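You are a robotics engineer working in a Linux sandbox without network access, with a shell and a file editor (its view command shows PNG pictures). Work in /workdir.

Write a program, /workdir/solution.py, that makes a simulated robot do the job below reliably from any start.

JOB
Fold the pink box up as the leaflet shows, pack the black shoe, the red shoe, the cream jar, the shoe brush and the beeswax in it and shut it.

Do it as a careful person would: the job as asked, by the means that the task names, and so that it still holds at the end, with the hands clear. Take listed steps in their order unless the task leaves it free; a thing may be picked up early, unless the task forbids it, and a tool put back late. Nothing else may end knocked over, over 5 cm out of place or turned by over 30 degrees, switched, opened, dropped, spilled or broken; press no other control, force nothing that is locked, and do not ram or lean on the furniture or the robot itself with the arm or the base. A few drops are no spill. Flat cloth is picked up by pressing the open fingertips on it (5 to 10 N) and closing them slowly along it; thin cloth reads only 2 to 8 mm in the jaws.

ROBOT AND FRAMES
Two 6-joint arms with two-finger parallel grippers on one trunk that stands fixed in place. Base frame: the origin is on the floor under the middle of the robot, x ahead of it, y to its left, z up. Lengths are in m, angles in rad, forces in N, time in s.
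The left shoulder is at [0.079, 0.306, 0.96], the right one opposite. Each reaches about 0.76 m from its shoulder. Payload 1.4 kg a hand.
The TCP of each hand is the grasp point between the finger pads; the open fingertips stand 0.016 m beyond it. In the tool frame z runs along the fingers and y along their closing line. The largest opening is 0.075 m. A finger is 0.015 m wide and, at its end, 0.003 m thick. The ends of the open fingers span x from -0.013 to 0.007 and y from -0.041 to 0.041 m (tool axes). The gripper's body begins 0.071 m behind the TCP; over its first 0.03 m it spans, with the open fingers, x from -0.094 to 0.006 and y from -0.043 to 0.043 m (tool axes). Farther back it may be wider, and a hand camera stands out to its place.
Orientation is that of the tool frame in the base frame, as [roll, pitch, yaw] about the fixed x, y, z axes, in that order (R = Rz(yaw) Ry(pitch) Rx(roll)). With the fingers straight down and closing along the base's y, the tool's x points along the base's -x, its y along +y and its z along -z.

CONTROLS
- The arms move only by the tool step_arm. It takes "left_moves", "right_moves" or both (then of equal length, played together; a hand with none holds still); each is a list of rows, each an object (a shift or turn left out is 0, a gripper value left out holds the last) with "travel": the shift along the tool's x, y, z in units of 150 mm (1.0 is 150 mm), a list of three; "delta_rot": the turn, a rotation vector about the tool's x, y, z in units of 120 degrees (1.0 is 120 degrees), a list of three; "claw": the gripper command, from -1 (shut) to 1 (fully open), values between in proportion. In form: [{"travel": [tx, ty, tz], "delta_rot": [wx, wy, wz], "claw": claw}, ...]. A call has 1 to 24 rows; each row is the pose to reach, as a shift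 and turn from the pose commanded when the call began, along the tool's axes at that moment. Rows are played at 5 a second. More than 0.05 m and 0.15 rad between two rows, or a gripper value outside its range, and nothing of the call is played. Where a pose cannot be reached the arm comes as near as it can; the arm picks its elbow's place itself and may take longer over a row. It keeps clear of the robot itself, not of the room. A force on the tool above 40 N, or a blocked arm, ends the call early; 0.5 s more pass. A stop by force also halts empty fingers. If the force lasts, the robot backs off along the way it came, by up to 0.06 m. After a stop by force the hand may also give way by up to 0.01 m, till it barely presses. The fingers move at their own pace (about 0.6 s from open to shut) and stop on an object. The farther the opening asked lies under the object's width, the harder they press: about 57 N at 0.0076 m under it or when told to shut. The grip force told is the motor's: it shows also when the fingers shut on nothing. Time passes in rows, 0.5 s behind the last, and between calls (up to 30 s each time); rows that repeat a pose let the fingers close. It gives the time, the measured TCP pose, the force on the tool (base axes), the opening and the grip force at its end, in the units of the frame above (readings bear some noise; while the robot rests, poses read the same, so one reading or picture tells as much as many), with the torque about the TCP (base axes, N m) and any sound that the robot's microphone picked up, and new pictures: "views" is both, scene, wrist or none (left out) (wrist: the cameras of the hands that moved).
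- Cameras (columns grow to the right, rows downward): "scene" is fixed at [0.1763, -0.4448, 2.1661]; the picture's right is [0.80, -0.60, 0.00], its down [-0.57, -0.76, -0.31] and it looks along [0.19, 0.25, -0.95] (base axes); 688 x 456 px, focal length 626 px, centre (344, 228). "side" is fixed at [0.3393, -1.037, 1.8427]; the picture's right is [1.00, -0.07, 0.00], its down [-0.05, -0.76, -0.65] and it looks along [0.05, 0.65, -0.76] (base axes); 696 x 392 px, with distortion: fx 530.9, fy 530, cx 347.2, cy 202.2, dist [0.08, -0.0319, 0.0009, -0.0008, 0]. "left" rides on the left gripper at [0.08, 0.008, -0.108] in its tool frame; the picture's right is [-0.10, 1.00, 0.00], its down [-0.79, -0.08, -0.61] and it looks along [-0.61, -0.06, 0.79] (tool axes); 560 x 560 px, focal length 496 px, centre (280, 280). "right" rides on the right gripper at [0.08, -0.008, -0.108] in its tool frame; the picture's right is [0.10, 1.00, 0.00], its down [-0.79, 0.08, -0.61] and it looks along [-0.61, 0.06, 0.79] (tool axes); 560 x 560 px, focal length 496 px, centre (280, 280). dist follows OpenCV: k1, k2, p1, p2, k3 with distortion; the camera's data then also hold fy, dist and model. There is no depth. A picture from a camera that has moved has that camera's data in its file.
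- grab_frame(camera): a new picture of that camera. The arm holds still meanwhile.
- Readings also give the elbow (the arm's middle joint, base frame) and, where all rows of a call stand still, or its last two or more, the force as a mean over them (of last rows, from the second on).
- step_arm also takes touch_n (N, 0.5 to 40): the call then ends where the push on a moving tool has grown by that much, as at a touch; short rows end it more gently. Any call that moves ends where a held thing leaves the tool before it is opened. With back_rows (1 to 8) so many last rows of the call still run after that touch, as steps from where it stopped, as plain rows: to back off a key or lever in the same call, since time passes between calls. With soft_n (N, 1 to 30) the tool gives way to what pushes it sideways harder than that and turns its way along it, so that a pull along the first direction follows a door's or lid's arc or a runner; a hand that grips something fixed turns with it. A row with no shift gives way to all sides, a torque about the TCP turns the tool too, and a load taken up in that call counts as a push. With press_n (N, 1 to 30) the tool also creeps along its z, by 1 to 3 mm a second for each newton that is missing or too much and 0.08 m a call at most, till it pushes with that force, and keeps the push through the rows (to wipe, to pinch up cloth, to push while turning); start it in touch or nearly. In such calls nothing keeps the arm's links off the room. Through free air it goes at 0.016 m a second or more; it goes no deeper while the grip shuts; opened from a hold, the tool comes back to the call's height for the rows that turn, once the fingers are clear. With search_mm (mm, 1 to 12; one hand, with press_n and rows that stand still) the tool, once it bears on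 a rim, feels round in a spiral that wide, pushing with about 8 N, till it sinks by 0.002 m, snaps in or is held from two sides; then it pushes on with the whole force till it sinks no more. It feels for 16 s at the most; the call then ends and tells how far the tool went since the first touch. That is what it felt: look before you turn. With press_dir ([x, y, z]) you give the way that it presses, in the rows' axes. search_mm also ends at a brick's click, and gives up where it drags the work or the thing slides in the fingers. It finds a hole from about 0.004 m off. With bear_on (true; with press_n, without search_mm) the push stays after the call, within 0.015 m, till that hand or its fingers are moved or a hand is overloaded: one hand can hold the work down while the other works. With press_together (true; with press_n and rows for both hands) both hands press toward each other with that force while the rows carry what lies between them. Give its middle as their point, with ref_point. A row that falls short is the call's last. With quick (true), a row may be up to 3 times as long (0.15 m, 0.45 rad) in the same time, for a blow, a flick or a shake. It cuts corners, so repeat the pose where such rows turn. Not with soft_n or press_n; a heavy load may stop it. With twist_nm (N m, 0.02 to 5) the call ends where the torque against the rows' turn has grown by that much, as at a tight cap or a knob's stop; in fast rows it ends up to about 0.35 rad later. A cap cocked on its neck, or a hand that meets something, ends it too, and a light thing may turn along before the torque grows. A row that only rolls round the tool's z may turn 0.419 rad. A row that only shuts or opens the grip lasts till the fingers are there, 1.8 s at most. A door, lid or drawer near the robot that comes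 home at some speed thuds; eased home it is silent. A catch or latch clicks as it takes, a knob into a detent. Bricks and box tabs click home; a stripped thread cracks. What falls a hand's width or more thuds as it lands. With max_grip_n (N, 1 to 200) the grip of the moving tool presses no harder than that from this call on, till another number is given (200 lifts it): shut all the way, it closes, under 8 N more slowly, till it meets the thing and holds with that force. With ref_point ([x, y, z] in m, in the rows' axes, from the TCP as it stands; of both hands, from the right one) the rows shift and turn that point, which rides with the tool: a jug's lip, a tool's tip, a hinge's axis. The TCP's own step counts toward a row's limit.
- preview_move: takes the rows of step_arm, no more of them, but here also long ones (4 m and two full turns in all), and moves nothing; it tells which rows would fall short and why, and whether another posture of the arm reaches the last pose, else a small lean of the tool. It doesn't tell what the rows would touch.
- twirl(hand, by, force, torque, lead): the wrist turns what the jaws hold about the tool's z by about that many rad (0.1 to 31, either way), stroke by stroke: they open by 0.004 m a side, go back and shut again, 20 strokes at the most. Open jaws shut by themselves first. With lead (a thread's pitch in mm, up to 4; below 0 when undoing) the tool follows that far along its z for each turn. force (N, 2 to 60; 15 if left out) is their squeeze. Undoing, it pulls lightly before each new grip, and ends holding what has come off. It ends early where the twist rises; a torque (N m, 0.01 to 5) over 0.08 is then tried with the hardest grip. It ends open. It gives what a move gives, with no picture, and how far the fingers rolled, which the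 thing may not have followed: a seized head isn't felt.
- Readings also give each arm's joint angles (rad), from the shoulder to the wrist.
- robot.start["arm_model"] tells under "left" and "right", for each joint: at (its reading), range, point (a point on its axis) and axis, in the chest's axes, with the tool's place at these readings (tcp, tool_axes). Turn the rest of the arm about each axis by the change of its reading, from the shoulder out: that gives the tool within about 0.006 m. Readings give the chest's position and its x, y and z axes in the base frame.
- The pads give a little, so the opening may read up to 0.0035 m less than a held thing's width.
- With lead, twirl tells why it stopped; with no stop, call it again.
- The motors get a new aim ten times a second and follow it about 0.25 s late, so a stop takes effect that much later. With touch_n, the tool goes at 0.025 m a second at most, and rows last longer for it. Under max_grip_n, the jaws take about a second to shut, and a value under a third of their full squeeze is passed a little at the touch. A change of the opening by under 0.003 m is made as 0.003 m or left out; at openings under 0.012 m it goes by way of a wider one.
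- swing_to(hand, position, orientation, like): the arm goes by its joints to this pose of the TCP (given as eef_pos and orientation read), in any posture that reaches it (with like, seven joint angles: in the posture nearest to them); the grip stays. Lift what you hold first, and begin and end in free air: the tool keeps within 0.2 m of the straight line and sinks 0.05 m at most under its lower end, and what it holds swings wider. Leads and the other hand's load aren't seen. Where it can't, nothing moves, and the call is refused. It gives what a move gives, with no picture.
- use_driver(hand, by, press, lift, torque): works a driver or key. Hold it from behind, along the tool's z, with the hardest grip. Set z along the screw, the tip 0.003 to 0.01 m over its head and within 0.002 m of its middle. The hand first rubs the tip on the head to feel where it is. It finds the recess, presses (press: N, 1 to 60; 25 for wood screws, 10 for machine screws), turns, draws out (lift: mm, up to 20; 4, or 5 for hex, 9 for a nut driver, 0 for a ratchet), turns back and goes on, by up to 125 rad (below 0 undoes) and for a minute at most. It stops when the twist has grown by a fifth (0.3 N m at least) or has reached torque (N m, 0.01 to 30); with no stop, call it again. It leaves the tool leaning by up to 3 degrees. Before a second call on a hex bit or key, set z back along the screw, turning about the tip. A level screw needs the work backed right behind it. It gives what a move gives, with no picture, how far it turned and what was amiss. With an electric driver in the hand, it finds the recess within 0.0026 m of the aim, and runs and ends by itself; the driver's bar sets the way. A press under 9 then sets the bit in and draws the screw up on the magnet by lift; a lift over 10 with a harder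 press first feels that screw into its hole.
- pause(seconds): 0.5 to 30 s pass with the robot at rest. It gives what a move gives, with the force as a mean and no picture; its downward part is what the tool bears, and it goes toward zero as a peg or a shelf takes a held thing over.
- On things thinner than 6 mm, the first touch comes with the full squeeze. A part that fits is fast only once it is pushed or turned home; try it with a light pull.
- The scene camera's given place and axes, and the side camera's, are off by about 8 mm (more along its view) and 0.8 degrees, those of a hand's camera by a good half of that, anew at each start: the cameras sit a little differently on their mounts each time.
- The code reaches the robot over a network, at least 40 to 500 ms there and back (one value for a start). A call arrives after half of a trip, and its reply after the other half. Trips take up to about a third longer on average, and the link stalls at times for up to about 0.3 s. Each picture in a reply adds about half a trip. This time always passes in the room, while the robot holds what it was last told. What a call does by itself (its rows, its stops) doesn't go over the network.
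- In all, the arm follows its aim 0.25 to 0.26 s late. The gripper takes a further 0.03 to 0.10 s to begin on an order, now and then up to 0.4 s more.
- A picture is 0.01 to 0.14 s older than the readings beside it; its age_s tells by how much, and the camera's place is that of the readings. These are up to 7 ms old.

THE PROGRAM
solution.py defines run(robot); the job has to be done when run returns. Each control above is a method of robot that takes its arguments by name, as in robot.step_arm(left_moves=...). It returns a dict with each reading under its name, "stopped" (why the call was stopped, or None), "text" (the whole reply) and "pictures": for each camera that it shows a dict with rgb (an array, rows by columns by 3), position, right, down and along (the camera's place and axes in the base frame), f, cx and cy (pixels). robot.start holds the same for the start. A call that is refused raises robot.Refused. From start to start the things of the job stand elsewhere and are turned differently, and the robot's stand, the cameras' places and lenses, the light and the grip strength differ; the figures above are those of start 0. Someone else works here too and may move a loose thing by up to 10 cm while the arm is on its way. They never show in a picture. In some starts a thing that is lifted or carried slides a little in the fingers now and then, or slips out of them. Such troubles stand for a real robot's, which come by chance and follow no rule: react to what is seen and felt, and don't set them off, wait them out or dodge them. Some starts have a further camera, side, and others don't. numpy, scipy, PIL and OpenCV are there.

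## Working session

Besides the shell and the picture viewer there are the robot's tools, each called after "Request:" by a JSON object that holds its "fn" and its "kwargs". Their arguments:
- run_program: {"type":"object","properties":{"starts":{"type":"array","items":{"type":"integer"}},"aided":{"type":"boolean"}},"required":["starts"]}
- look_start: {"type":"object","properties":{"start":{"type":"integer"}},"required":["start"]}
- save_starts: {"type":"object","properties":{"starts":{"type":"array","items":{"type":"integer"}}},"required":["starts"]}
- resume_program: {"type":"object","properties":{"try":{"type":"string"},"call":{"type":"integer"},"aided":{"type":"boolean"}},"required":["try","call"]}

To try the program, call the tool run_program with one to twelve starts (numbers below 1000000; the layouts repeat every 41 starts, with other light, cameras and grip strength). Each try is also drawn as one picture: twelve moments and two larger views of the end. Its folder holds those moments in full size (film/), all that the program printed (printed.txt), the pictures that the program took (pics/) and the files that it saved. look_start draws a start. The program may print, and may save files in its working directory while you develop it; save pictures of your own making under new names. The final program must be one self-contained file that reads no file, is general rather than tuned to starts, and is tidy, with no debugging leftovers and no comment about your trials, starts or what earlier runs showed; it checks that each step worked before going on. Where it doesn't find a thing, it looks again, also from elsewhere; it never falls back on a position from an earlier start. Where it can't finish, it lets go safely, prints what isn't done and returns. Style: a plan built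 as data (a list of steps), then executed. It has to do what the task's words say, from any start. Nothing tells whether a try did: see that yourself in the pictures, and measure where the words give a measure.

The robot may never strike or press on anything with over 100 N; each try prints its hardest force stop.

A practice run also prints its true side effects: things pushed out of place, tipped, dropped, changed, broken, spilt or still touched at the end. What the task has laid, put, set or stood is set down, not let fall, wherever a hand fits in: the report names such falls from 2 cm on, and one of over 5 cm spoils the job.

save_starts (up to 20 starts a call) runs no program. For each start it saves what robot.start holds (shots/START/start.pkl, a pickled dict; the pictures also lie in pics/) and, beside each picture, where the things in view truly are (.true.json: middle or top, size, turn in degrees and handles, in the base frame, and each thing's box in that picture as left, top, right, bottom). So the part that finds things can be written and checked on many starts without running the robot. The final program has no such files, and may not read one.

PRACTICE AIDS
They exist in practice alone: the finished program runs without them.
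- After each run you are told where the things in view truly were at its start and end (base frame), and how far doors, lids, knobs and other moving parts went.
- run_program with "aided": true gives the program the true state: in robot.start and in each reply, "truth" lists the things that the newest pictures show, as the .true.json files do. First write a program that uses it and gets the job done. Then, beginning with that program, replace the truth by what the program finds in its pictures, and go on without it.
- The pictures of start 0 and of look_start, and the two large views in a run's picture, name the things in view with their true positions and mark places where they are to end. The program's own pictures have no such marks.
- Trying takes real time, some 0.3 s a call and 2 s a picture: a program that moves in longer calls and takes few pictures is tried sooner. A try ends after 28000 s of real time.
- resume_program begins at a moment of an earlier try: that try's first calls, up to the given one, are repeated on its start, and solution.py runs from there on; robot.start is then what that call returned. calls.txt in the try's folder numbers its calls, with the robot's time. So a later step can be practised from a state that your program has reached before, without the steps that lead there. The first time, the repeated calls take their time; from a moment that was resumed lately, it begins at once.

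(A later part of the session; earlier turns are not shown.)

Request:
{"fn": "run_program", "kwargs": {"starts": [18,0,11,22], "aided": true}}

```text
start 18: the program ran to its end; ended at 1092 s after 552 calls; force stops 0; side effects: none; picture: runs/095_start18/film.png
truly, at the start (base frame, m): pink box middle [0.369, -0.078, 0.741], turned -2.0 degrees; black shoe middle [0.467, 0.286, 0.755], turned 96.0 degrees; pink box inside top [0.369, -0.077, 0.743], turned -2.0 degrees; red shoe middle [0.308, 0.339, 0.755], turned -48.0 degrees; cream jar middle [0.199, -0.373, 0.755], turned 26.0 degrees; shoe brush middle [0.521, -0.323, 0.753], turned -135.0 degrees; beeswax middle [0.433, -0.295, 0.751], turned -139.0 degrees; pink box inner wall middle [0.363, -0.215, 0.741], turned to 0.0 degrees (shut 90.0, open 0.0); pink box wall top middle [0.364, -0.192, 0.741], turned to -0.0 degrees (shut 90.0, open 0.0); pink box front wall middle [0.365, -0.168, 0.741], turned to -0.0 degrees (shut 90.0, open 0.0); pink box left front ear middle [0.223, -0.164, 0.741], turned to 0.0 degrees (shut 90.0, open 0.0); pink box left side middle [0.227, -0.072, 0.741], turned to 0.0 degrees (shut 90.0, open 0.0); pink box right front ear middle [0.507, -0.175, 0.741], turned to 0.0 degrees (shut 90.0, open 0.0); orange last forepart middle [0.326, -0.445, 0.767], turned -90.0 degrees; pink box right side middle [0.511, -0.084, 0.741], turned to 0.0 degrees (shut 90.0, open 0.0); pink box back wall middle [0.372, 0.011, 0.741], turned to -0.0 degrees (shut 90.0, open 0.0)
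truly, at the end (base frame, m): pink box middle [0.327, -0.005, 0.742], turned -7.0 degrees; black shoe middle [0.467, 0.286, 0.755], turned 96.0 degrees; pink box inside top [0.327, -0.004, 0.743], turned -7.0 degrees; red shoe middle [0.274, 0.416, 0.755], turned -86.0 degrees; cream jar middle [0.199, -0.373, 0.755], turned 26.0 degrees; shoe brush middle [0.521, -0.323, 0.753], turned -135.0 degrees; beeswax middle [0.433, -0.295, 0.751], turned -139.0 degrees; red last forepart middle [0.327, -0.53, 0.767], turned -90.0 degrees; green last forepart middle [0.326, -0.615, 0.767], turned -90.0 degrees; orange last forepart middle [0.326, -0.445, 0.767], turned -90.0 degrees; yellow last forepart middle [0.471, -0.53, 0.767], turned -90.0 degrees; blue last forepart middle [0.471, -0.615, 0.767], turned -90.0 degrees; pink box lid flap middle [0.359, 0.247, 0.741], turned to 0.0 degrees (shut 90.0, open 0.0); pink box left lid wing middle [0.218, 0.187, 0.742], turned to 0.3 degrees (shut 90.0, open 0.0)
truly, parts that move: pink box inner wall turns from 90 (shut) to 0 (open) degrees: 0 at the start, -0.1 to 25.9 on the way, 12.4 at the end; pink box wall top turns from 90 (shut) to 0 (open) degrees: -0 at the start, -0.1 to 99.3 on the way, 58.2 at the end; pink box front wall turns from 90 (shut) to 0 (open) degrees: -0 at the start, -0 to 95.2 on the way, 53.7 at the end; pink box left front ear turns from 90 (shut) to 0 (open) degrees: 0 at the start, -18.2 to 152.2 on the way, 87.4 at the end; pink box left side turns from 90 (shut) to 0 (open) degrees: 0 at the start, 0 to 144.1 on the way, 85.2 at the end; pink box right front ear turns from 90 (shut) to 0 (open) degrees: 0 at the start, -11.5 to 152.6 on the way, 86.7 at the end; pink box right side turns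 from 90 (shut) to 0 (open) degrees: 0 at the start, 0 to 141.4 on the way, 83.7 at the end; pink box back wall turns from 90 (shut) to 0 (open) degrees: -0 at the start, -5.2 to 0.2 on the way, -0.1 at the end
Setback: the inner wall's tabs did not click into their slots
Setback: the box is not where it was
Setback: the box is not where it was
Setback: the box is not where it was
Setback: the box is not where it was
Setback: the box is not where it was
Setback: the box is not where it was
Setback: the box is not where it was
Setback: the box is not where it was
Not done: fold the front wall up, over and into its slots; raise the back wall with the lid; fold the lid's wings in; fold the lid's flap in; pack the things; shut the lid

start 0: the program ran to its end; ended at 1352 s after 756 calls; force stops 0; side effects: none; picture: runs/095_start0/film.png
truly, at the start (base frame, m): pink box middle [0.485, -0.171, 0.741], turned -10.0 degrees; black shoe middle [0.433, 0.234, 0.755], turned 76.0 degrees; pink box inside top [0.486, -0.169, 0.743], turned -10.0 degrees; red shoe middle [0.579, 0.262, 0.755], turned 170.0 degrees; cream jar middle [0.422, -0.427, 0.755], turned 22.0 degrees; shoe brush middle [0.709, -0.358, 0.753], turned -76.0 degrees; beeswax middle [0.328, -0.376, 0.751], turned -150.0 degrees; red last forepart middle [0.427, -0.63, 0.767], turned -90.0 degrees; orange last forepart middle [0.426, -0.545, 0.767], turned -90.0 degrees; green last forepart middle [0.426, -0.715, 0.767], turned -90.0 degrees; yellow last forepart middle [0.571, -0.63, 0.767], turned -90.0 degrees; blue last forepart middle [0.571, -0.715, 0.767], turned -90.0 degrees; pink box inner wall middle [0.463, -0.306, 0.741], turned to 0.0 degrees (shut 90.0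, open 0.0); pink box left front ear middle [0.33, -0.237, 0.741], turned to 0.0 degrees (shut 90.0, open 0.0); pink box left lid wing middle [0.384, 0.026, 0.741], turned to 0.0 degrees (shut 90.0, open 0.0); pink box wall top middle [0.466, -0.283, 0.741], turned to -0.0 degrees (shut 90.0, open 0.0)
truly, at the end (base frame, m): pink box middle [0.477, -0.003, 0.741], turned -180.0 degrees; black shoe middle [0.427, 0.02, 0.758], turned 86.0 degrees; pink box inside top [0.477, -0.005, 0.743], turned -180.0 degrees; red shoe middle [0.579, 0.262, 0.755], turned 170.0 degrees; cream jar middle [0.568, 0.017, 0.758], turned 53.0 degrees; shoe brush middle [0.709, -0.358, 0.753], turned -76.0 degrees; beeswax middle [0.51, 0.016, 0.754], turned -99.0 degrees; orange last forepart middle [0.426, -0.545, 0.767], turned -90.0 degrees; red last forepart middle [0.427, -0.63, 0.767], turned -90.0 degrees; green last forepart middle [0.426, -0.715, 0.767], turned -90.0 degrees; yellow last forepart middle [0.571, -0.63, 0.767], turned -90.0 degrees
truly, parts that move: pink box inner wall turns from 90 (shut) to 0 (open) degrees: 0 at the start, 0 to 109.3 on the way, 102.4 at the end; pink box left front ear turns from 90 (shut) to 0 (open) degrees: 0 at the start, -19.7 to 152.1 on the way, 89.5 at the end; pink box left lid wing turns from 90 (shut) to 0 (open) degrees: 0 at the start, 0 to 143.2 on the way, 83.7 at the end; pink box wall top turns from 90 (shut) to 0 (open) degrees: -0 at the start, -0 to 98.3 on the way, 76.3 at the end; pink box left back ear turns from 90 (shut) to 0 (open) degrees: 0 at the start, -20.1 to 153.5 on the way, 89.5 at the end; pink box lid flap turns from 90 (shut) to 0 (open) degrees: 0 at the start, 0 to 115.5 on the way, 66.9 at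 the end; pink box lid turns from 90 (shut) to 0 (open) degrees: -0 at the start, -0.8 to 12.8 on the way, -0.8 at the end; pink box back wall turns from 90 (shut) to 0 (open) degrees: -0 at the start, -0.1 to 40.9 on the way, 31.7 at the end
Setback: the left side slipped off the finger
Setback: the right side slipped off the finger
Setback: the red shoe is not where it was
Setback: the red shoe is not where it was
Setback: the red shoe is not where it was
Setback: the red shoe is not where it was
Setback: the red shoe is not where it was
Setback: the red shoe is not where it was
Setback: the red shoe is not where it was
Setback: the red shoe is not where it was
Setback: the red shoe is not where it was
Setback: the red shoe is not where it was
Not done: pack the things; shut the lid

start 11: the program ran to its end; ended at 611 s after 306 calls; force stops 0; side effects: none; picture: runs/095_start11/film.png
truly, at the start (base frame, m): pink box middle [0.522, -0.094, 0.741], turned -23.0 degrees; black shoe middle [0.385, 0.218, 0.755], turned 162.0 degrees; pink box inside top [0.522, -0.093, 0.743], turned -23.0 degrees; red shoe middle [0.485, 0.268, 0.755], turned 19.0 degrees; cream jar middle [0.558, -0.346, 0.755], turned 175.0 degrees; shoe brush middle [0.573, -0.453, 0.753], turned -92.0 degrees; beeswax middle [0.363, -0.323, 0.751], turned 11.0 degrees; pink box left back ear middle [0.427, 0.044, 0.741], turned to 0.0 degrees (shut 90.0, open 0.0); pink box left side middle [0.391, -0.038, 0.741], turned to 0.0 degrees (shut 90.0, open 0.0); pink box left lid wing middle [0.471, 0.121, 0.741], turned to 0.0 degrees (shut 90.0, open 0.0); pink box left front ear middle [0.355, -0.122, 0.741], turned to 0.0 degrees (shut 90.0, open 0.0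); orange last forepart middle [0.426, -0.545, 0.767], turned -90.0 degrees; pink box back wall middle [0.558, -0.012, 0.741], turned to -0.0 degrees (shut 90.0, open 0.0); red last forepart middle [0.427, -0.63, 0.767], turned -90.0 degrees; pink box lid middle [0.591, 0.066, 0.741], turned to -0.0 degrees (shut 90.0, open 0.0); pink box front wall middle [0.486, -0.177, 0.741], turned to -0.0 degrees (shut 90.0, open 0.0)
truly, at the end (base frame, m): pink box middle [0.419, -0.045, 0.742], turned -112.0 degrees; black shoe middle [0.385, 0.218, 0.755], turned 162.0 degrees; pink box inside top [0.421, -0.046, 0.743], turned -112.0 degrees; red shoe middle [0.506, 0.32, 0.755], turned 91.0 degrees; cream jar middle [0.558, -0.346, 0.755], turned 175.0 degrees; shoe brush middle [0.573, -0.453, 0.753], turned -92.0 degrees; beeswax middle [0.363, -0.323, 0.751], turned 11.0 degrees; orange last forepart middle [0.426, -0.545, 0.767], turned -90.0 degrees; red last forepart middle [0.427, -0.63, 0.767], turned -90.0 degrees; green last forepart middle [0.426, -0.715, 0.767], turned -90.0 degrees; yellow last forepart middle [0.571, -0.63, 0.767], turned -90.0 degrees
truly, parts that move: pink box left back ear turns from 90 (shut) to 0 (open) degrees: 0 at the start, -19.6 to 151.6 on the way, 89.1 at the end; pink box left side turns from 90 (shut) to 0 (open) degrees: 0 at the start, 0 to 144.4 on the way, 85.5 at the end; pink box left lid wing turns from 90 (shut) to 0 (open) degrees: 0 at the start, 0 to 0.2 on the way, 0.1 at the end; pink box left front ear turns from 90 (shut) to 0 (open) degrees: 0 at the start, -19.2 to 152.8 on the way, 89.7 at the end; pink box back wall turns from 90 (shut) to 0 (open) degrees: -0 at the start, -0.2 to 0.3 on the way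, 0.2 at the end; pink box lid turns from 90 (shut) to 0 (open) degrees: -0 at the start, -0.1 to 0.1 on the way, 0.1 at the end; pink box front wall turns from 90 (shut) to 0 (open) degrees: -0 at the start, -1.4 to 0.3 on the way, -1.2 at the end; pink box lid flap turns from 90 (shut) to 0 (open) degrees: 0 at the start, 0 to 0 on the way, -0 at the end
Setback: the left side slipped off the finger
Setback: the black shoe is not where it was
Setback: the black shoe is not where it was
Setback: the black shoe is not where it was
Setback: the black shoe is not where it was
Setback: the black shoe is not where it was
Setback: the black shoe is not where it was
Setback: the black shoe is not where it was
Setback: there is no place to put the red shoe aside
Setback: the black shoe is not where it was
Not done: fold the front wall up, over and into its slots; raise the back wall with the lid; fold the lid's wings in; fold the lid's flap in; pack the things; shut the lid

start 22: the program ran to its end; ended at 1226 s after 674 calls; force stops 0; side effects: none; picture: runs/095_start22/film.png
truly, at the start (base frame, m): pink box middle [0.398, -0.135, 0.741], turned -166.0 degrees; black shoe middle [0.522, 0.179, 0.755], turned -105.0 degrees; pink box inside top [0.398, -0.137, 0.743], turned -166.0 degrees; red shoe middle [0.352, 0.156, 0.755], turned 172.0 degrees; cream jar middle [0.477, -0.497, 0.755], turned -161.0 degrees; shoe brush middle [0.257, -0.568, 0.753], turned -62.0 degrees; beeswax middle [0.358, -0.461, 0.751], turned -105.0 degrees; pink box inner wall middle [0.365, -0.002, 0.741], turned to 0.0 degrees (shut 90.0, open 0.0); pink box wall top middle [0.371, -0.025, 0.741], turned to -0.0 degrees (shut 90.0, open 0.0); pink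 box right front ear middle [0.238, -0.081, 0.741], turned to 0.0 degrees (shut 90.0, open 0.0); pink box front wall middle [0.376, -0.048, 0.741], turned to -0.0 degrees (shut 90.0, open 0.0); pink box right side middle [0.26, -0.169, 0.741], turned to 0.0 degrees (shut 90.0, open 0.0); orange last forepart middle [0.326, -0.645, 0.767], turned -90.0 degrees; pink box left front ear middle [0.514, -0.012, 0.741], turned to 0.0 degrees (shut 90.0, open 0.0); red last forepart middle [0.327, -0.73, 0.767], turned -90.0 degrees; pink box right back ear middle [0.282, -0.256, 0.741], turned to 0.0 degrees (shut 90.0, open 0.0)
truly, at the end (base frame, m): pink box middle [0.344, -0.089, 0.742], turned 158.0 degrees; black shoe middle [0.522, 0.179, 0.755], turned -105.0 degrees; pink box inside top [0.343, -0.09, 0.743], turned 158.0 degrees; red shoe middle [0.352, 0.156, 0.755], turned 172.0 degrees; cream jar middle [0.477, -0.497, 0.755], turned -161.0 degrees; shoe brush middle [0.257, -0.568, 0.753], turned -62.0 degrees; beeswax middle [0.227, -0.454, 0.751], turned 180.0 degrees; orange last forepart middle [0.326, -0.645, 0.767], turned -90.0 degrees; red last forepart middle [0.327, -0.73, 0.767], turned -90.0 degrees; pink box lid flap middle [0.247, -0.324, 0.742], turned to 0.2 degrees (shut 90.0, open 0.0); green last forepart middle [0.326, -0.815, 0.767], turned -90.0 degrees; yellow last forepart middle [0.471, -0.73, 0.767], turned -90.0 degrees; pink box lid middle [0.277, -0.25, 0.742], turned to -0.0 degrees (shut 90.0, open 0.0); pink box left lid wing middle [0.398, -0.303, 0.742], turned to 0.2 degrees (shut 90.0, open 0.0); blue last forepart middle [0.471, -0.815, 0.767], turned -90.0 degrees; pink box right lid wing middle [0.154, -0.202, 0.742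], turned to 0.1 degrees (shut 90.0, open 0.0)
truly, parts that move: pink box inner wall turns from 90 (shut) to 0 (open) degrees: 0 at the start, -0.3 to 109.9 on the way, 101.7 at the end; pink box wall top turns from 90 (shut) to 0 (open) degrees: -0 at the start, -0.2 to 98.2 on the way, 77 at the end; pink box right front ear turns from 90 (shut) to 0 (open) degrees: 0 at the start, -19.4 to 152 on the way, 89.5 at the end; pink box front wall turns from 90 (shut) to 0 (open) degrees: -0 at the start, -4.7 to 92.2 on the way, 89.4 at the end; pink box right side turns from 90 (shut) to 0 (open) degrees: 0 at the start, 0 to 144.5 on the way, 88.4 at the end; pink box left front ear turns from 90 (shut) to 0 (open) degrees: 0 at the start, -18 to 144.1 on the way, 89.5 at the end; pink box right back ear turns from 90 (shut) to 0 (open) degrees: 0 at the start, -19.8 to 152.9 on the way, 89 at the end; pink box right lid wing turns from 90 (shut) to 0 (open) degrees: 0 at the start, 0 to 0.2 on the way, 0.1 at the end
Setback: the right side slipped off the finger
Setback: the right side slipped off the finger
Setback: the box is not where it was
Setback: the box is not where it was
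Not done: raise the back wall with the lid; fold the lid's wings in; fold the lid's flap in; pack the things; shut the lid
```

```bash
cd /workdir; cut -c1-170 runs/095_start18/log.txt | grep -v "^    see" | head -230
```

```text
== STAGE 0 calibrate the arms
  survey [379.2 -75.8  -2.2]  | 369 -78 z741 yaw-2 t0  missing ['black shoe'] red[7 1] cre[11  0] sho[11  1] bee[11  0]
  survey [380.3 -71.5  -2.1]  | 369 -78 z741 yaw-2 t0  missing ['black shoe'] red[8 6] cre[12  4] sho[12  6] bee[12  5]
  survey [380.2 -71.5  -2.1]  | 369 -78 z741 yaw-2 t0  missing ['black shoe'] red[8 6] cre[12  4] sho[11  6] bee[12  5]
  survey [373.7 -76.2  -2.7]  | 369 -78 z741 yaw-2 t0  missing ['black shoe'] red[6 2] cre[3 1] sho[3 0] bee[ 4 -1]
== STAGE 1 fold up the sides
CHECKPOINT 0054 call 54 t77 cpu9
== station [370.  -45.   82.5] 3.53
== leg [373.7 -76.2  -2.7] [370.2 -46.7  77.8] 18 of 19 [(array([105.,  88.]), 15), (array([-100., -140.]), 0)]
  check left True [1.8 0.2]
  survey [372.3 -47.1  59.1]  | 369 -48 z742 yaw59 t0  missing ['black shoe'] red[5 2] cre[3 1] sho[3 0] bee[3 0]
== leg [372.3 -47.1  59.1] [370.  -45.   82.5] 6 of 6 [(array([142.,  88.]), 0), (array([-100., -140.]), 0)]
  check left True [1.1 0.2]
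  survey [372.1 -44.6  79.2]  | 369 -45 z742 yaw80 t0  missing ['black shoe'] red[5 2] cre[3 1] sho[3 0] bee[3 0]
== DO left side score 22 at [372.1 -44.6  79.2] SideStroke r{sense1, along0, pitch0} Hold l{}
  check left True [0.6 0.1]
  103 hold miss [-1.4  0.9 -1.9] P [ -1.4  -1.9 -22.2] g74 
  check right True [1.3 0. ]
  111 anch tip [40.9 -1.3] P [-10.8  -0.   -1.8] g75 
  112 10 tip [40.5  4.8] P [-10.5  -0.2   2.4] g75 SL8
  113 14 tip [40.   7.7] P [-10.5  -0.1   2.8] g75 SL12
  114 18 tip [39.5 10.1] P [-10.5  -0.    3.4] g75 SL16
  115 22 tip [38.6 13.1] P [-10.5  -0.1   2.7] g75 SL20
  116 26 tip [37.3 16.2] P [-10.6  -0.2   1.7] g75 SL24
  122 anch tip [41.1 -1.5] P [-7.9  0.  -1.9] g75 SL6
  123 up tip [ 7.7 35.5] P [-5.  -0.3  0.3] g75 SL83
  124 rel tip [47.4 57.6] P [0.1 0.1 0.7] g75 SL41
  survey [372.1 -43.9  79.3] SL42 | 370 -44 z741 yaw80 t0  missing ['black shoe'] red[5 2] cre[3 1] sho[3 0] bee[3 0]
CHECKPOINT 0132 call 132 t224 cpu16
== DO right side score 22 at [372.1 -43.9  79.3] SideStroke l{sense-1, along0, pitch0} Hold r{}
  check right True [0.7 0.2]
  140 hold miss [-1.4 -0.1 -0.6] P [ -0.    2.5 -22.4] g75 SL41
  check left True [0.7 0.1]
  149 anch tip [41.  -0.8] P [-10.8  -0.   -2.2] g75 SL41
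  150 10 tip [40.8  3.5] P [-11.1  -0.4   2. ] g75 SL41 SR6
  151 14 tip [40.4  7.5] P [-11.1  -0.2   2.2] g75 SL41 SR11
  152 18 tip [39.5 10.5] P [-11.1  -0.3   2.7] g75 SL41 SR15
  153 22 tip [39.1 12.5] P [-11.2  -0.2   2.3] g75 SL41 SR18
  154 26 tip [38.9 12.7] P [-11.2  -0.2   2.6] g75 SL41 SR19
  155 30 tip [37.  17.8] P [-11.1   0.1   1.1] g75 SL41 SR26
  162 anch tip [41.  -0.8] P [-7.8  0.1 -2.1] g75 SL41 SR7
  163 up tip [ 4.2 35.8] P [-4.5 -0.1 -0.2] g75 SL41 SR89
  164 rel tip [46.8 56. ] P [-0.1 -0.3  1.1] g74 SL41 SR44
  survey [372.  -43.8  79.4] SL42 SR47 | 370 -44 z741 yaw80 t0  missing ['black shoe'] red[5 2] cre[3 1] sho[3 0] bee[3 0]
CHECKPOINT 0172 call 172 t293 cpu18
== DO left side score 18 at [372.  -43.8  79.4] Clamp r{sense1, along0, pitch-30}
  check right True [0.6 0.1]
  177 astride tip [16.3 16.3] P [-1.4  1.8 -4.1] g40 SL41
  !! 178 stopped in row 4 (right hand): the held thing left the tool; the commanded pose is now the measured one
  179 clamped tip [-5.5 28. ] P [-0.5  1.4 -5.1] g2 SL71
  181 over tip [-18.7  15.6] P [ 2.2 -0.2 -5.3] g2 SL144 FL-18 BL-19
  183 rel tip [ 9.5 71.8] P [-0.  -0.7  2.1] g24 SL85 FL-6 BL-7
  survey [378.8 -49.9  78.8] SL88 SR47 | 379 -53 z741 yaw79 t0  missing ['black shoe'] red[5 2] cre[2 1] sho[2 1] bee[3 0]
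CHECKPOINT 0189 call 189 t332 cpu20
== DO right side score 18 at [378.8 -49.9  78.8] Clamp l{sense-1, along0, pitch-30}
  check left True [2.1 0. ]
  194 astride tip [16.1 15.6] P [-0.4 -0.4 -1.2] g40 SR43
  195 clamped tip [-3.2 27.4] P [-0.1 -1.6 -3.6] g3 SR72
  197 over tip [-21.9  16.1] P [ 2.8 -0.1 -4.8] g3 SR141 FR-12 BR-12
  199 rel tip [ 6.8 74.4] P [ 0.1 -0.  -0.1] g24 SR83
  survey [394.3 -52.6  79.4] SL88 SR88 | 393 -54 z741 yaw80 t0  missing ['black shoe'] red[4 2] cre[2 1] sho[2 0] bee[3 0]
== STAGE 2 fold the four ears in
CHECKPOINT 0205 call 205 t374 cpu22
== DO right back ear score 19 at [394.3 -52.6  79.4] Grip l{pitch-90, sense-1, ahead50} Hold r{}
  check right True [2.5 0.2]
  215 hold miss [-0.   1.8 -0.3] P [-0.3 -0.  -7.7] g75 SL85 SR83 FL-6
  check left True [0.9 0.1]
  222 clamped miss [-0.5 -0.3  1.3] P [-0.1 -0.  -0.7] g2 SR84 FL-6 BR52
  224 over miss [-6.4 -3.2 -1.7] P [1.5 1.3 0.4] g2 SL85 SR84 FL-6 BR150
  225 rel miss [-0.3 -0.5 -0.5] P [0.2 0.3 0.3] g20 SL85 SR84 FL-6 BR88
  survey [391.6 -51.4  79.9] SL88 SR87 BR91 | 388 -51 z742 yaw80 t0  missing ['black shoe'] red[5 2] cre[2 1] sho[3 0] bee[3 0]
CHECKPOINT 0233 call 233 t431 cpu24
== DO left back ear score 14 at [391.6 -51.4  79.9] Grip r{pitch105, sense1, ahead50} Hold l{}
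  check left True [3.2 0.3]
  239 hold miss [ 0.3  0.  -0.8] P [-0.4  0.1 -7.7] g75 SL85 SR84 BL-7 BR88
  check right True [0.7 0.2]
  243 clamped miss [-0.5  1.5 -0.3] P [-0.1 -0.   0.5] g2 SL84 SR83 BL51 BR88
  245 over miss [-2.4  4.6 -0.9] P [ 0.8 -1.   0.5] g2 SL85 SR83 FL-6 BL150 BR88
  246 rel miss [-1.6  3.  -0.5] P [ 0.1 -0.3  0.5] g20 SL84 SR83 BL88 BR88
  survey [386.4 -50.1  78.5] SL88 SR87 BL90 BR91 | 384 -52 z742 yaw79 t0  missing ['black shoe'] red[4 2] cre[2 1] sho[2 1] bee[3 0]
CHECKPOINT 0254 call 254 t481 cpu26
== station [380.  -45.   37.5] 1.71
== leg [386.4 -50.1  78.5] [380.  -45.   37.5] 12 of 12 right
  check right True [3.2 0. ]
  261 hold miss [-2.7  0.9 -1.4] P [-0.1 -0.6  1.7] g2 SL86 FL-6 BL88
  survey [378.4 -42.2  38. ] SL88 SR87 BL89 BR91 | 376 -46 z742 yaw38 t0  missing ['black shoe'] red[4 2] cre[2 1] sho[2 1] bee[3 1]
== DO left front ear score 22 at [378.4 -42.2  38. ] Grip r{pitch-75, sense-1, ahead0} Hold l{}
  check left True [0.9 0.1]
  275 hold miss [0.7 0.5 0.1] P [-0.5 -0.3 -8. ] g75 SL85 FL-6 BR88
  check right True [1.1 0.1]
  278 clamped miss [-0.3 -0.1 -0.1] P [-0.1 -0.1  0.2] g2 SL87 BR88
  280 over miss [0.  1.2 0.3] P [ 0.2 -0.2 -0.5] g2 SL88 FL152 BL88 BR88
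  281 rel miss [-0.9  0.3 -1.3] P [0.3 0.  0.5] g20 SL85 FL90 BR88
  survey [378.3 -42.3  38. ] SL88 SR87 FL91 BL89 BR90 | 376 -46 z742 yaw38 t0  missing ['black shoe'] red[4 2] cre[2 2] sho[2 1] bee[3 1]
CHECKPOINT 0289 call 289 t556 cpu30
== DO right front ear score 18 at [378.3 -42.3  38. ] Grip r{pitch60, sense-1, ahead50} Hold l{}
  check left True [0.9 0.1]
  295 hold miss [ 0.3  0.1 -0.2] P [-0.4 -0.1 -7.5] g75 SR83
  check right True [0.8 0.1]
  298 clamped miss [3.5 1.8 4.8] P [ 0.1 -0.2 -1.2] g3 SR83 FR50
  300 over miss [-1.2  5.8  4. ] P [-0.7  0.3 -1.4] g2 SR85 FR152 BR88 BW-5 LID4
  301 rel miss [-0.7  0.7 -0.4] P [-0.1 -0.1  0.2] g20 SR83 FR90
  survey [382.1 -40.5  39.2] SL88 SR87 FL91 FR90 BL89 BR90 | 381 -43 z742 yaw39 t0  missing ['black shoe'] red[4 2] cre[2 2] sho[2 1] bee[3 1]
== STAGE 3 fold the front wall up, over and into its slots
CHECKPOINT 0309 call 309 t602 cpu32
== station [360. -30.   0.] 0.69
== leg [382.1 -40.5  39.2] [360. -30.   0.] 9 of 9 left
  check left True [2.9 0.2]
  314 hold miss [ 1.1 -1.5  0.2] P [-0.   0.2  0.2] g2 SR86 FR90 BR88
  survey [359.3 -30.2   0.1] SL88 SR87 FL91 FR92 BL89 BR89 | 356 -35 z742 yaw0 t0  missing ['black shoe'] red[4 3] cre[2 2] sho[2 1] bee[3 1]
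== DO front wall score 16 at [359.3 -30.2   0.1] Roll r{sense1, along0, pitch20} Hold l{}
  check left True [0.4 0.1]
  332 hold miss [-1.2  1.1 -1.9] P [ -0.9  -2.6 -21. ] g75 SL85 SR84 BL88 BR88
  check right True [1.7 0.2]
  337 anch tip [90.2 -1.2] P [-6.7 -0.1 -1.9] g54 SL85 SR84 BL88 BR88
  339 rel tip [95.7  2. ] P [0.1 0.3 0.4] g55 SL85 SR84 BL88 BR88
  347 anch tip [90.3 -1.1] P [-4.8  0.  -2.2] g54 SL85 SR84 BL88 BR88
  348 45 tip [66.6 55.4] P [-4.9  0.1  1.2] g54 SL85 SR84 BL88 BR88 FW34 WT10 IW9
  351 95 tip [-3.4 77.9] P [-2.1  0.2  0.4] g55 FL90 FR90 BL88 BR88 FW90 WT8 IW6
  352 ('tip', 30) tip [-17.5  73.4] P [-5.4  0.2 -2.8] g54 FL121 FR128 BL88 BR88 FW94 WT15 IW12
  353 ('tip', 45) tip [-22.5  70.5] P [-4.9 -0.2 -5.2] g54 FL124 FR138 BL88 BR88 FW95 WT22 IW12
  354 ('tip', 60) tip [-24.8  63.4] P [-3.5 -0.4 -6.2] g55 FL124 FR138 BL88 BR88 FW95 WT32 IW12
  355 ('tip', 75) tip [-26.5  59.3] P [-1.8 -1.  -8.4] g55 FL120 FR133 BL88 BR88 FW95 WT40 IW12
  356 ('tip', 90) tip [-28.5  49.8] P [ 0.3 -1.1 -8.3] g55 FL112 FR111 BL88 BR88 FW93 WT61 IW12
  357 ('down', 36) tip [-28.6  46.3] P [  0.   -1.1 -11.8] g42 FL112 FR111 BL88 BR88 FW93 WT66 IW14
  358 ('down', 31) tip [-27.8  44.6] P [ -0.3  -1.5 -15. ] g42 FL112 FR112 BL88 BR88 FW92 WT68 IW14
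  359 ('down', 25) tip [-28.5  43.5] P [ -0.5  -1.6 -16.5] g42 FL112 FR112 BL88 BR88 FW92 WT70 IW15
  360 ('down', 19) tip [-28.4  38.2] P [ -0.   -1.5 -15.7] g42 SL89 FL112 FR112 BL88 BR88 FW92 WT81 IW14
  361 ('down', 13) tip [-27.7  38. ] P [ -0.2  -1.9 -15.8] g42 SL90 FL112 FR112 BL88 BR88 FW92 WT82 IW13
  362 ('down', 13) tip [-27.4  36.9] P [ -0.2  -1.8 -18.4] g42 SL90 FL112 FR112 BL88 BR88 FW92 WT83 IW13
  363 ('down', 13) tip [-27.4  35.4] P [ -0.1  -1.7 -20.6] g42 SL92 FL112 FR112 BL88 BR88 FW92 WT86 IW13
  368 pinched tip [-1.7 36.5] P [ -1.8  -2.6 -33.1] g0 SL90 FL92 FR96 BL88 BR88 FW85 WT98
  371 ('pushed', 15, 1.8) tip [-1.7 37.3] P [ -1.9  -2.5 -33.2] g0 SL90 FL89 FR89 BL88 BR88 FW75 WT99 IW5
  374 ('pushed', 13, 13.8) tip [-4.7 37. ] P [ -1.5  -2.2 -32.8] g0 SL90 FL89 FR89 BL88 BR88 FW72 WT98 IW8
  377 ('pushed', 16, 1.9) tip [-8.1 37.8] P [ -1.1  -2.  -32.6] g0 SL90 FL90 FR90 BL88 BR88 FW71 WT97 IW11
  380 ('pushed', 14, 4.5) tip [-15.3  37.2] P [ -0.6  -1.4 -32.2] g0 SL90 FL93 FR93 BL88 BR88 FW69 WT92 IW20
  383 ('pushed', 18, 1.7) tip [-15.5  37.1] P [ -0.5  -1.4 -32. ] g0 SL91 FL95 FR96 BL88 BR88 FW71 WT91 IW21
  386 ('pushed', 12, 29.5) tip [-15.8  36.6] P [ -0.4  -1.4 -31.8] g0 SL91 FL95 FR96 BL88 BR88 FW72 WT87 IW26
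Setback: the inner wall's tabs did not click into their slots
  survey [364.  -50.9   2.6] SL88 SR87 FL91 FR92 BL89 BR89 | 359 -54 z742 yaw3 t0  missing ['black shoe'] red[4 2] cre[3 2] sho[2 1] bee[3 1]
CHECKPOINT 0398 call 398 t826 cpu36
== station [320.  -45.   -7.5] 0.76
== leg [364.  -50.9   2.6] [320.  -45.   -7.5] 4 of 4 right
  check right True [2.  0.1]
  404 hold miss [-0.9  2.2 -0.9] P [ 0.2 -0.2  0.3] g2 SR85 FL87 FR87 BR88 FW54 WT58 IW12
  survey [321.7 -46.9  -7.4] SL88 SR87 FL91 FR92 BL89 BR89 | 316 -51 z742 yaw-8 t0  missing ['black shoe'] red[4 3] cre[3 2] sho[2 2] bee[3 1]
== DO front wall score 18 at [321.7 -46.9  -7.4] Roll r{sense1, along0, pitch20} Hold l{}
  check left False [0. 0.]
Setback: the box is not where it was
  survey [321.9 -46.8  -7.3] SL88 SR87 FL91 FR92 BL89 BR89 | 316 -51 z742 yaw-8 t0  missing ['black shoe'] red[5 3] cre[3 2] sho[2 2] bee[3 1]
CHECKPOINT 0428 call 428 t878 cpu39
== DO front wall score 18 at [321.9 -46.8  -7.3] Roll r{sense1, along0, pitch20} Hold l{}
  check left False [0. 0.]
Setback: the box is not where it was
CHECKPOINT 0440 call 440 t899 cpu41
== station [330.    0.   -7.5] 0.70
== leg [321.9 -46.8  -7.3] [330.    0.   -7.5] 4 of 4 right
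== aside red shoe 14 left [313. 342.  43.] [277. 423.   0.]
  look red shoe 0.49 [-1.  1. -4.]
  444 astride miss [-0.  -0.2 -0.3] P [0.  0.  0.4] g75 BL88
  445 gripped miss [-0.8 -0.3 -2.2] P [0.4 0.2 1.4] g40 BL88
  look red shoe 0.25 [ 3.  -1.   4.1]
  451 down miss [ 1.3 -0.7  1.2] P [-0.4  0.1 -1.1] g40 
  look red shoe 0.10 [4. 0. 0.]
  survey [321.8 -46.7  -7.4] SL88 SR87 FL91 FR92 BL89 BR89 | 316 -51 z742 yaw-8 t0  missing ['black shoe'] cre[3 2] sho[2 2] bee[3 1] red[6 3]
== leg [321.8 -46.7  -7.4] [330.    0.   -7.5] 4 of 4 right
  check right True [2.  0.4]
  466 hold miss [-1.7 -0.4 -2.5] P [-0.1 -0.3  1.1] g2 SR85 FL87 FR87 BR88 FW54 WT58 IW12
  survey [331.   -1.4  -7.6] SL88 SR87 FL91 FR93 BL89 BR89 | 327 -5 z742 yaw-7 t0  missing ['black shoe'] cre[2 2] sho[2 2] bee[3 1] red[6 3]
== DO front wall score 20 at [331.   -1.4  -7.6] Roll r{sense1, along0, pitch0} Hold l{}
  check left False [0. 0.]
Setback: the box is not where it was
  survey [331.1  -1.6  -7.6] SL88 SR87 FL91 FR93 BL89 BR89 | 327 -5 z742 yaw-7 t0  missing ['black shoe'] cre[2 2] sho[2 2] bee[3 1] red[6 3]
CHECKPOINT 0491 call 491 t991 cpu48
== DO front wall score 20 at [331.1  -1.6  -7.6] Roll r{sense1, along0, pitch0} Hold l{}
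  check left False [0. 0.]
Setback: the box is not where it was
  survey [331.   -1.7  -7.6] SL88 SR87 FL91 FR93 BL89 BR89 | 327 -5 z742 yaw-7 t0  missing ['black shoe'] cre[2 2] sho[2 2] bee[3 1] red[6 3]
CHECKPOINT 0506 call 506 t1017 cpu50
== station [350.   30.   -7.5] 0.81
== leg [331.   -1.7  -7.6] [350.   30.   -7.5] 3 of 3 left
  check left False [0. 0.]
Setback: the box is not where it was
  survey [331.1  -1.7  -7.6] SL88 SR87 FL91 FR93 BL89 BR89 | 327 -5 z742 yaw-7 t0  missing ['black shoe'] cre[2 2] sho[2 2] bee[3 1] red[6 3]
CHECKPOINT 0517 call 517 t1035 cpu52
== station [370.   60.   -7.5] 0.78
== leg [331.1  -1.7  -7.6] [370.   60.   -7.5] 5 of 5 left
  check left False [0. 0.]
Setback: the box is not where it was
  survey [331.1  -1.6  -7.6] SL88 SR87 FL91 FR93 BL89 BR89 | 327 -5 z742 yaw-7 t0  missing ['black shoe'] cre[2 2] sho[2 1] bee[3 1] red[6 3]
CHECKPOINT 0528 call 528 t1052 cpu54
== station [370.  15.  15.] 0.73
== leg [331.1  -1.6  -7.6] [370.  15.  15.] 6 of 6 left
  check left False [0. 0.]
Setback: the box is not where it was
  survey [331.1  -1.6  -7.6] SL88 SR87 FL91 FR93 BL89 BR89 | 327 -5 z742 yaw-7 t0  missing ['black shoe'] cre[2 2] sho[2 1] bee[3 1] red[6 3]
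CHECKPOINT 0539 call 539 t1070 cpu56
== station [390.  90.   0.] 0.72
== leg [331.1  -1.6  -7.6] [390.  90.  -0.] 7 of 7 left
  check left False [0. 0.]
Setback: the box is not where it was
  survey [331.1  -1.6  -7.6] SL88 SR87 FL91 FR93 BL89 BR89 | 327 -5 z742 yaw-7 t0  missing ['black shoe'] cre[2 2] sho[2 2] bee[3 1] red[6 3]
Not done: fold the front wall up, over and into its slots; raise the back wall with the lid; fold the lid's wings in; fold the lid's flap in; pack the things; shut the li
```

```bash
cd /workdir && for s in 0 22; do echo "=== $s"; cut -c1-140 runs/095_start$s/log.txt | grep -v "^    see" | awk '/STAGE 3/,/STAGE 4/' | grep -v "survey\|check\|CHECK" | sed 's/BL8. //; s/BR8. //' | head -40; done; for s in 0 11 22; do echo "=== $s"; grep -B12 "slipped off" runs/095_start$s/log.txt | grep -v "see\|check" | cut -c1-120; done
```

```text
=== 0
== STAGE 3 fold the front wall up, over and into its slots
== station [ 430.   -30.  -142.5] 0.56
== leg [399.2 -71.  -75.5] [ 430.   -30.  -142.5] 15 of 15 right
  312 hold miss [1.4 1.4 0.9] P [-0.2 -0.2 -0.4] g2 SR86 FL89 FR88 BR89
== DO front wall score 16 at [ 429.1  -29.5 -142.5] Roll l{sense-1, along0, pitch20} Hold r{}
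== aside black shoe 9 left [430. 235. 165.] [454. 323.   0.]
  look black shoe 0.55 [3. 1. 2.]
  324 astride miss [-0.9 -0.6  2.3] P [ 0.1 -0.  -1.1] g75 SL86 FL89 FR88 BL90
  325 gripped miss [-1.1  0.2 -0.6] P [ 0.  -0.1  0.3] g39 SL86 FL89 FR88 BL90
  look black shoe 0.22 [  0.    0.  178.3]
  332 down miss [0.5 1.  1.6] P [ 0.   0.2 -0.8] g39 SL86 FL89 FR88 BL90
  look black shoe 0.49 [  2.   0. 180.]
  345 hold miss [-5.6  0.1 -0.6] P [ -2.9   1.  -21.7] g75 SL86 SR86 BL90 BR89
  355 anch tip [90.4 -1. ] P [-7.   0.1 -2. ] g54 SL85 SR86 BL90 BR89
  357 rel tip [98.8  0.9] P [-0.1 -0.1  0.6] g55 SL85 SR86 BL90 BR89
  365 anch tip [90.5 -1.2] P [-4.9  0.2 -1.9] g54 SL85 SR86 BL90 BR89
  366 45 tip [63.5 57.4] P [-4.  -0.1  0.9] g54 SL85 SR86 BL90 FW36 WT10 IW9
  369 95 tip [-3.5 78.7] P [-1.9  0.3  0.4] g55 FL89 FR89 BL90 FW89 WT7 IW6
  370 ('tip', 30) tip [-17.2  74.8] P [-5.2  0.2 -2.8] g54 FL104 FR105 BL90 FW91 WT18 IW12
  371 ('tip', 45) tip [-23.7  70.4] P [-4.6  0.3 -4.7] g54 FL107 FR107 BL90 FW92 WT28 IW12
  372 ('tip', 60) tip [-29.2  64.8] P [-2.9  0.6 -6. ] g55 FL106 FR108 BL90 FW92 WT40 IW12
  373 ('tip', 75) tip [-33.   56.1] P [-1.   0.6 -6.7] g55 FL102 FR105 BL90 FW91 WT54 IW12
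  374 ('tip', 90) tip [-33.9  45.6] P [ 0.8  0.5 -6.5] g55 FL98 FR97 BL90 FW91 WT71 IW12
  375 ('down', 36) tip [-30.1  31.2] P [ 1.1 -0.  -6.6] g42 SR90 FL92 FR91 BL90 FW87 WT98 IW13
  376 ('down', 31) tip [-29.9  29.4] P [ 0.7  0.3 -9.5] g42 SR90 FL92 FR91 BL90 FW87 WT98 IW16
  377 ('down', 25) tip [-28.2  24.2] P [ 0.5  0.4 -9.9] g42 SR90 FL91 FR90 BL90 FW88 WT98 IW27
  378 ('down', 19) tip [-31.3  17. ] P [ 1.8  0.2 -7.9] g42 SR90 FL91 FR90 BL90 FW88 WT98 IW34
  379 ('down', 13) tip [-36.9  10. ] P [ 3.6  0.2 -4.7] g42 SR90 FL89 FR89 BL90 FW87 WT96 IW29
  !! 382 stopped in row 2 (left hand): the held thing left the tool; the commanded pose is now the measured one
  385 pinched tip [-1.4  5.8] P [ -0.6   0.2 -22.2] g8 SR88 FL90 FR90 BL90 FW90 WT71 IW109
  !! 389 heard: click, click
  390 ('pushed', 15, 25.3) tip [-1.4 11.4] P [ -1.2   0.8 -24.1] g9 SR88 FL90 FR90 BL90 FW90 WT80 IW100
  393 rel tip [ 1.2 70.7] P [ 0.3 -0.3 -0. ] g28 SR88 FL90 FR90 BL90 FW89 WT79 IW100
== STAGE 4 raise the back wall with the lid
=== 22
== STAGE 3 fold the front wall up, over and into its slots
== station [ 330.  -120.   157.5] 0.40
== leg [ 381.  -118.3  157.1] [ 330.  -120.   157.5] 4 of 4 right
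  384 hold miss [-0.5  1.6 -0.4] P [-0.1 -0.2  0.2] g2 SL86 FL84 BL90
== DO front wall score 13 at [ 330.9 -119.6  157.3] Roll l{sense-1, along0, pitch0} Hold r{}
  396 hold miss [-3.  -0.3 -0.5] P [  1.2   2.5 -22.3] g75 SL85 SR85 BL90 BR90
  405 anch tip [89.7 -1.4] P [-6.5 -0.  -1.9] g54 SL85 SR85 BL90 BR90
  407 rel tip [95.7  1.4] P [-0.3 -0.1  0.4] g55 SL85 SR85 BL90 BR90
  415 anch tip [89.8 -1.3] P [-4.6 -0.2 -2.1] g54 SL85 SR85 BL90 BR89
  416 45 tip [65.3 57. ] P [-4.7  0.5  0.7] g54 SL85 SR85 BL90 FW35 WT11 IW9
  419 95 tip [-3.4 77.6] P [-2.2  0.2  0.5] g54 FL90 FR90 BL90 FW90 WT7 IW6
  420 ('tip', 30) tip [-17.7  73.2] P [-5.4 -0.1 -2.8] g54 FL110 FR116 FW92 WT20 IW13
  421 ('tip', 45) tip [-20.9  70.8] P [-5.3 -0.1 -5.2] g54 FL111 FR116 FW92 WT26 IW13
  422 ('tip', 60) tip [-26.5  64.4] P [-3.3 -0.2 -6.3] g54 FL111 FR115 FW92 WT40 IW13
  423 ('tip', 75) tip [-29.9  52.7] P [-0.4 -0.  -5.7] g55 FL98 FR100 FW91 WT62 IW13
  424 ('tip', 90) tip [-29.6  45.3] P [ 0.9 -0.2 -6.6] g55 FL99 FR99 FW90 WT74 IW13
  425 ('down', 36) tip [-27.9  32.3] P [ 0.6 -0.2 -7. ] g42 FL92 FR92 FW89 WT98 IW13
  426 ('down', 31) tip [-25.9  27. ] P [ 0.6  0.  -8.8] g42 FL91 FR92 FW89 WT98 IW24
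  427 ('down', 25) tip [-25.2  21.1] P [ 0.7  0.1 -8.7] g42 FL91 FR92 FW89 WT98 IW34
  428 ('down', 19) tip [-27.4  16.7] P [ 1.  -0.3 -8.2] g42 FL90 FR91 FW90 WT98 IW37
  !! 429 stopped in row 10 (left hand): the held thing left the tool; the commanded pose is now the measured one
  !! 431 stopped in row 2 (left hand): the held thing left the tool; the commanded pose is now the measured one
  435 pinched tip [-1.2 14.1] P [ -1.   -1.5 -25.1] g8 FL90 FR90 FW90 WT70 IW110
  !! 436 heard: click, click
  438 ('pushed', 15, 19.2) tip [-0.9  4.5] P [ -1.   -1.2 -22.1] g9 FL90 FR90 FW90 WT82 IW99
  440 rel tip [ 0.9 65.2] P [-0.1  0.3  1.6] g28 FL90 FR90 FW89 WT81 IW98
== STAGE 4 raise the back wall with the lid
=== 0
  82 anch tip [41.  -0.9] P [-10.8  -0.   -1.9] g75 
  83 10 tip [40.4  4.2] P [-10.7  -0.2   1.9] g75 SL6
  84 14 tip [39.9  7.5] P [-10.9  -0.2   2.2] g75 SL10
  85 18 tip [39.2  9.7] P [-10.7  -0.2   3.1] g75 SL14
  86 22 tip [38.6 12.4] P [-11.   -0.2   2.2] g75 SL18
  87 26 tip [38.8 12. ] P [-10.8  -0.3   2.6] g75 SL18
  88 30 tip [38.4 13.1] P [-11.1  -0.1   2.5] g75 SL19
  89 34 tip [-26.3  29.6] P [-1.4 -0.1  0.6] g75 SL4
  99 anch tip [40.8 -0.7] P [-7.5  0.2 -1.7] g75 SL4
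  100 up tip [ 2.  38.1] P [-4.2  0.4 -0.2] g75 SL90
Setback: the left side slipped off the finger
--
== DO right side score 13 at [ 407.  -107.3  -80. ] SideStroke r{sense1, along0, pitch0} Hold l{}
  130 hold miss [-2.8 -2.6 -2.5] P [  0.2  -1.9 -21.8] g75 SL85 FL-8 BL-8
  139 anch tip [41.  -0.7] P [-10.7  -0.1  -2.2] g75 SL85 FL-8 BL-8
  140 10 tip [40.6  6.1] P [-11.2  -0.1   1.3] g75 SL85 SR10 FL-8 BL-8
  141 14 tip [39.9  8.2] P [-11.1  -0.    2.2] g75 SL85 SR13 FL-8 BL-8
  142 18 tip [11.3 12.1] P [-5.7 -0.3  1.8] g75 SL85 FL-8 BL-8
  152 anch tip [40.7 -1.3] P [-6.8 -0.2 -1.6] g75 SL85 FL-7 BL-8
  153 up tip [-13.6  35.2] P [ 0.3 -0.2 -0.2] g75 SL85 FL-7 BL-8
Setback: the right side slipped off the finger
=== 11
  73 hold miss [-1.9  1.5 -0.5] P [ -1.1   1.1 -22.8] g74 
  82 anch tip [40.9 -1. ] P [-10.9  -0.2  -2.3] g75 
  83 10 tip [40.3  4.7] P [-11.2  -0.3   1.5] g75 SL9
  84 14 tip [39.8  7.4] P [-11.2  -0.3   2.1] g75 SL12
  85 18 tip [38.3 12.2] P [-11.1  -0.1   1.9] g75 SL19
  86 22 tip [38.3 12.5] P [-11.1  -0.3   2.2] g75 SL20
  87 26 tip [37.1 16.2] P [-11.4  -0.3   0.8] g75 SL26
  94 anch tip [41.1 -1.9] P [-8.  -0.  -1.9] g75 SL7
  95 up tip [ 2.8 35.7] P [-4.4 -0.   0.3] g75 SL90
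Setback: the left side slipped off the finger
=== 22
  151 anch tip [41.1 -0.9] P [-10.8   0.1  -1.9] g75 SL39
  152 10 tip [40.4  4.9] P [-10.7   0.1   1.7] g75 SL39 SR7
  153 14 tip [39.7  8.1] P [-10.7   0.1   2. ] g75 SL39 SR11
  154 18 tip [39.3 10.3] P [-10.6   0.1   2.9] g75 SL39 SR14
  155 22 tip [38.8 11.8] P [-10.8   0.1   2.6] g75 SL39 SR17
  156 26 tip [38.8 11.7] P [-10.8   0.2   2.9] g75 SL39 SR16
  157 30 tip [38.7 11.6] P [-10.7   0.1   3.2] g75 SL39 SR16
  158 34 tip [-26.6  29.8] P [-0.8  0.2  0.9] g75 SL39 SR5
  168 anch tip [40.8 -0.9] P [-7.6  0.  -1.9] g75 SL39 SR5
  169 up tip [ 2.3 37.6] P [-4.2  0.1 -0.3] g75 SL39 SR90
Setback: the right side slipped off the finger
--
CHECKPOINT 0176 call 176 t286 cpu17
== DO right side score 21 at [ 393.4 -107.8   99.3] SideStroke l{sense-1, along0, pitch10} Hold r{}
  183 hold miss [-1.4  0.3 -2. ] P [ -0.2   1.4 -22. ] g75 SL39 SR48
  193 anch tip [11.2 -0.3] P [-6.3 -1.1 -1. ] g75 SL38 SR78
  194 10 tip [10.7  1.4] P [-5.4 -1.   4. ] g75 SL38 SR79
  204 anch tip [11.8  0.4] P [-3.1 -0.8 -0.8] g75 SL38 SR76
  205 up tip [ 3.2 32.9] P [-4.   0.4  1.4] g75 SL38 SR101
Setback: the right side slipped off the finger
```

```bash
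cd /workdir && cut -c1-150 runs/095_start22/log.txt | awk '/STAGE 4/,0' | sed 's/SL8. //; s/SR8. //; s/FL[89]. //; s/FR[89]. //; s/B[LR][89]. //g' | grep -v CHECKP | head -42; grep -h "look " runs/095_start0/log.txt | tr '\n' ';'; echo; grep -h "look " runs/095_start11/log.txt | tr '\n' ';'
```

```text
== STAGE 4 raise the back wall with the lid
== DO back wall score 17 at [ 333.  -118.3  157.1] LidStroke r{sense1, along60, pitch15} Pinch l{}
== aside beeswax 14 right [ 354. -461.   73.] [ 225. -454.    0.]
  look beeswax 0.91 [1. 2. 4.]
  450 astride miss [ 0.6 -0.  -0. ] P [-0.   0.1 -0. ] g60 BL89
  451 gripped miss [-1.4  0.3 -1.8] P [-0.2  0.7  1.3] g30 BL89
  look beeswax 0.59 [ -1.   -1.  177.1]
  456 down miss [-0.3  0.   0. ] P [-0.   0.   0.2] g30 BR89
  look beeswax 0.92 [-2.  0.  0.]
    see 464 left 0.86
  check left True [1.6 0.2]
  466 hold miss [0.3 1.  0.3] P [-0.1  0.2 -0. ] g9 FW90 WT81 IW100
    see 467 right 0.79
  check right True [0.6 0. ]
  468 tilt miss [0.8 0.5 0.6] P [-0.3 -0.4 -0.3] g9 FW90 WT80 IW100
  470 under tip [194.7   9.3] P [-0.1 -0.1 -0.5] g0 FW90 WT80 IW100
  471 34 tip [161.5  96.7] P [-0.1  0.2  0.5] g0 FW90 WT80 IW100
  473 top tip [-23.1 181.6] P [-0.1  0.1 -0.1] g0 FW90 WT80 IW100
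  476 back tip [149.4 166.5] P [-0.2  0.  -0.2] g0 FW90 WT80 IW100
    see 482 scene 0.82
  survey [ 333.2 -115.6  157.4] FW90 WT82 IW98 | 338 -114 z742 yaw157 t0  missing ['shoe brush'] bla[-4  0] red[-3  0] c
== DO back wall score 17 at [ 333.2 -115.6  157.4] LidStroke r{sense1, along60, pitch15} Pinch l{}
    see 486 left 0.95
  check left True [2.1 0. ]
  488 hold miss [-0.1  1.1  0.1] P [0.  0.1 0. ] g9 FW90 WT80 IW101
    see 489 right 0.73
  check right True [1. 0.]
  490 tilt miss [1.4 1.  0.1] P [-0.1 -0.3 -0.3] g9 FW90 WT79 IW101
  492 under tip [194.7   6.9] P [0.2 0.3 0.7] g0 FW90 WT79 IW101
  493 34 tip [161.   98.4] P [-0.2  0.1  0. ] g0 FW90 WT79 IW101
  495 top tip [-23.2 182.3] P [-0.2  0.1 -0.5] g0 FW90 WT79 IW101
  498 back tip [148.3 165.7] P [0.2 0.1 0.4] g0 FW90 WT79 IW101
    see 504 scene 0.83
  survey [ 333.3 -112.6  157.3] SR90 FW90 WT82 IW98 | 339 -110 z742 yaw157 t0  missing ['shoe brush'] bla[-4  0] red[-3  0] c
== DO back wall score 17 at [ 333.3 -112.6  157.3] LidStroke r{sense1, along60, pitch15} Pinch l{}
    see 508 left 0.99
  check left True [2.3 0. ]
  510 hold miss [ 0.3  1.6 -0. ] P [-0.   0.1  0. ] g9 FW90 WT79 IW101
    see 511 right 0.69
  check right True [0.6 0. ]
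  512 tilt miss [1.1 1.9 0.7] P [-0.2 -0.4 -0.5] g9 FW90 WT79 IW102
  514 under tip [195.1   7.7] P [0.1 0.1 0.2] g0 FW90 WT79 IW102
  look black shoe 0.55 [3. 1. 2.];  look black shoe 0.22 [  0.    0.  178.3];  look black shoe 0.49 [  2.   0. 180.];  look black shoe 0.50 [2. 3. 2.];  look black shoe 0.23 [ 3.  -1.  -3.1];  look black shoe 0.49 [ 3.  -1.  -1.4];  look cream jar 0.54 [0. 1. 2.];  look cream jar 0.26 [   8.     0.  -147.6];  look cream jar 0.56 [   6.    -1.  -159.3];  look red shoe 0.33 [1. 2. 3.];  look red shoe 0.33 [-1.  3.  3.];  look red shoe 0.33 [0. 2. 5.];  look beeswax 0.79 [2. 0. 2.];  look beeswax 0.55 [ -4.    0.  166.7];  look beeswax 0.80 [ -3.    1.  173.9];  look red shoe 0.33 [0. 2. 5.];  look red shoe 0.34 [0. 2. 5.];  look red shoe 0.34 [0. 3. 5.];  look red shoe 0.33 [-1.  3.  3.];  look red shoe 0.33 [0. 2. 5.];  look red shoe 0.32 [-1.  2.  3.];  look red shoe 0.33 [-1.  1.  3.];
  look black shoe 0.29 [-1. -4.  4.];  look black shoe 0.28 [-1. -4.  4.];  look black shoe 0.28 [-1. -3.  4.];  look red shoe 0.46 [-1.  3.  0.];  look red shoe 0.49 [ -6.    1.  173.9];  look red shoe 0.49 [   3.    0. -178.];  look black shoe 0.27 [ 0. -4.  4.];  look black shoe 0.28 [ 0. -3.  4.];  look black shoe 0.28 [ 0. -4.  4.];  look black shoe 0.28 [ 0. -4.  4.];  look black shoe 0.28 [-1. -4.  0.];
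```

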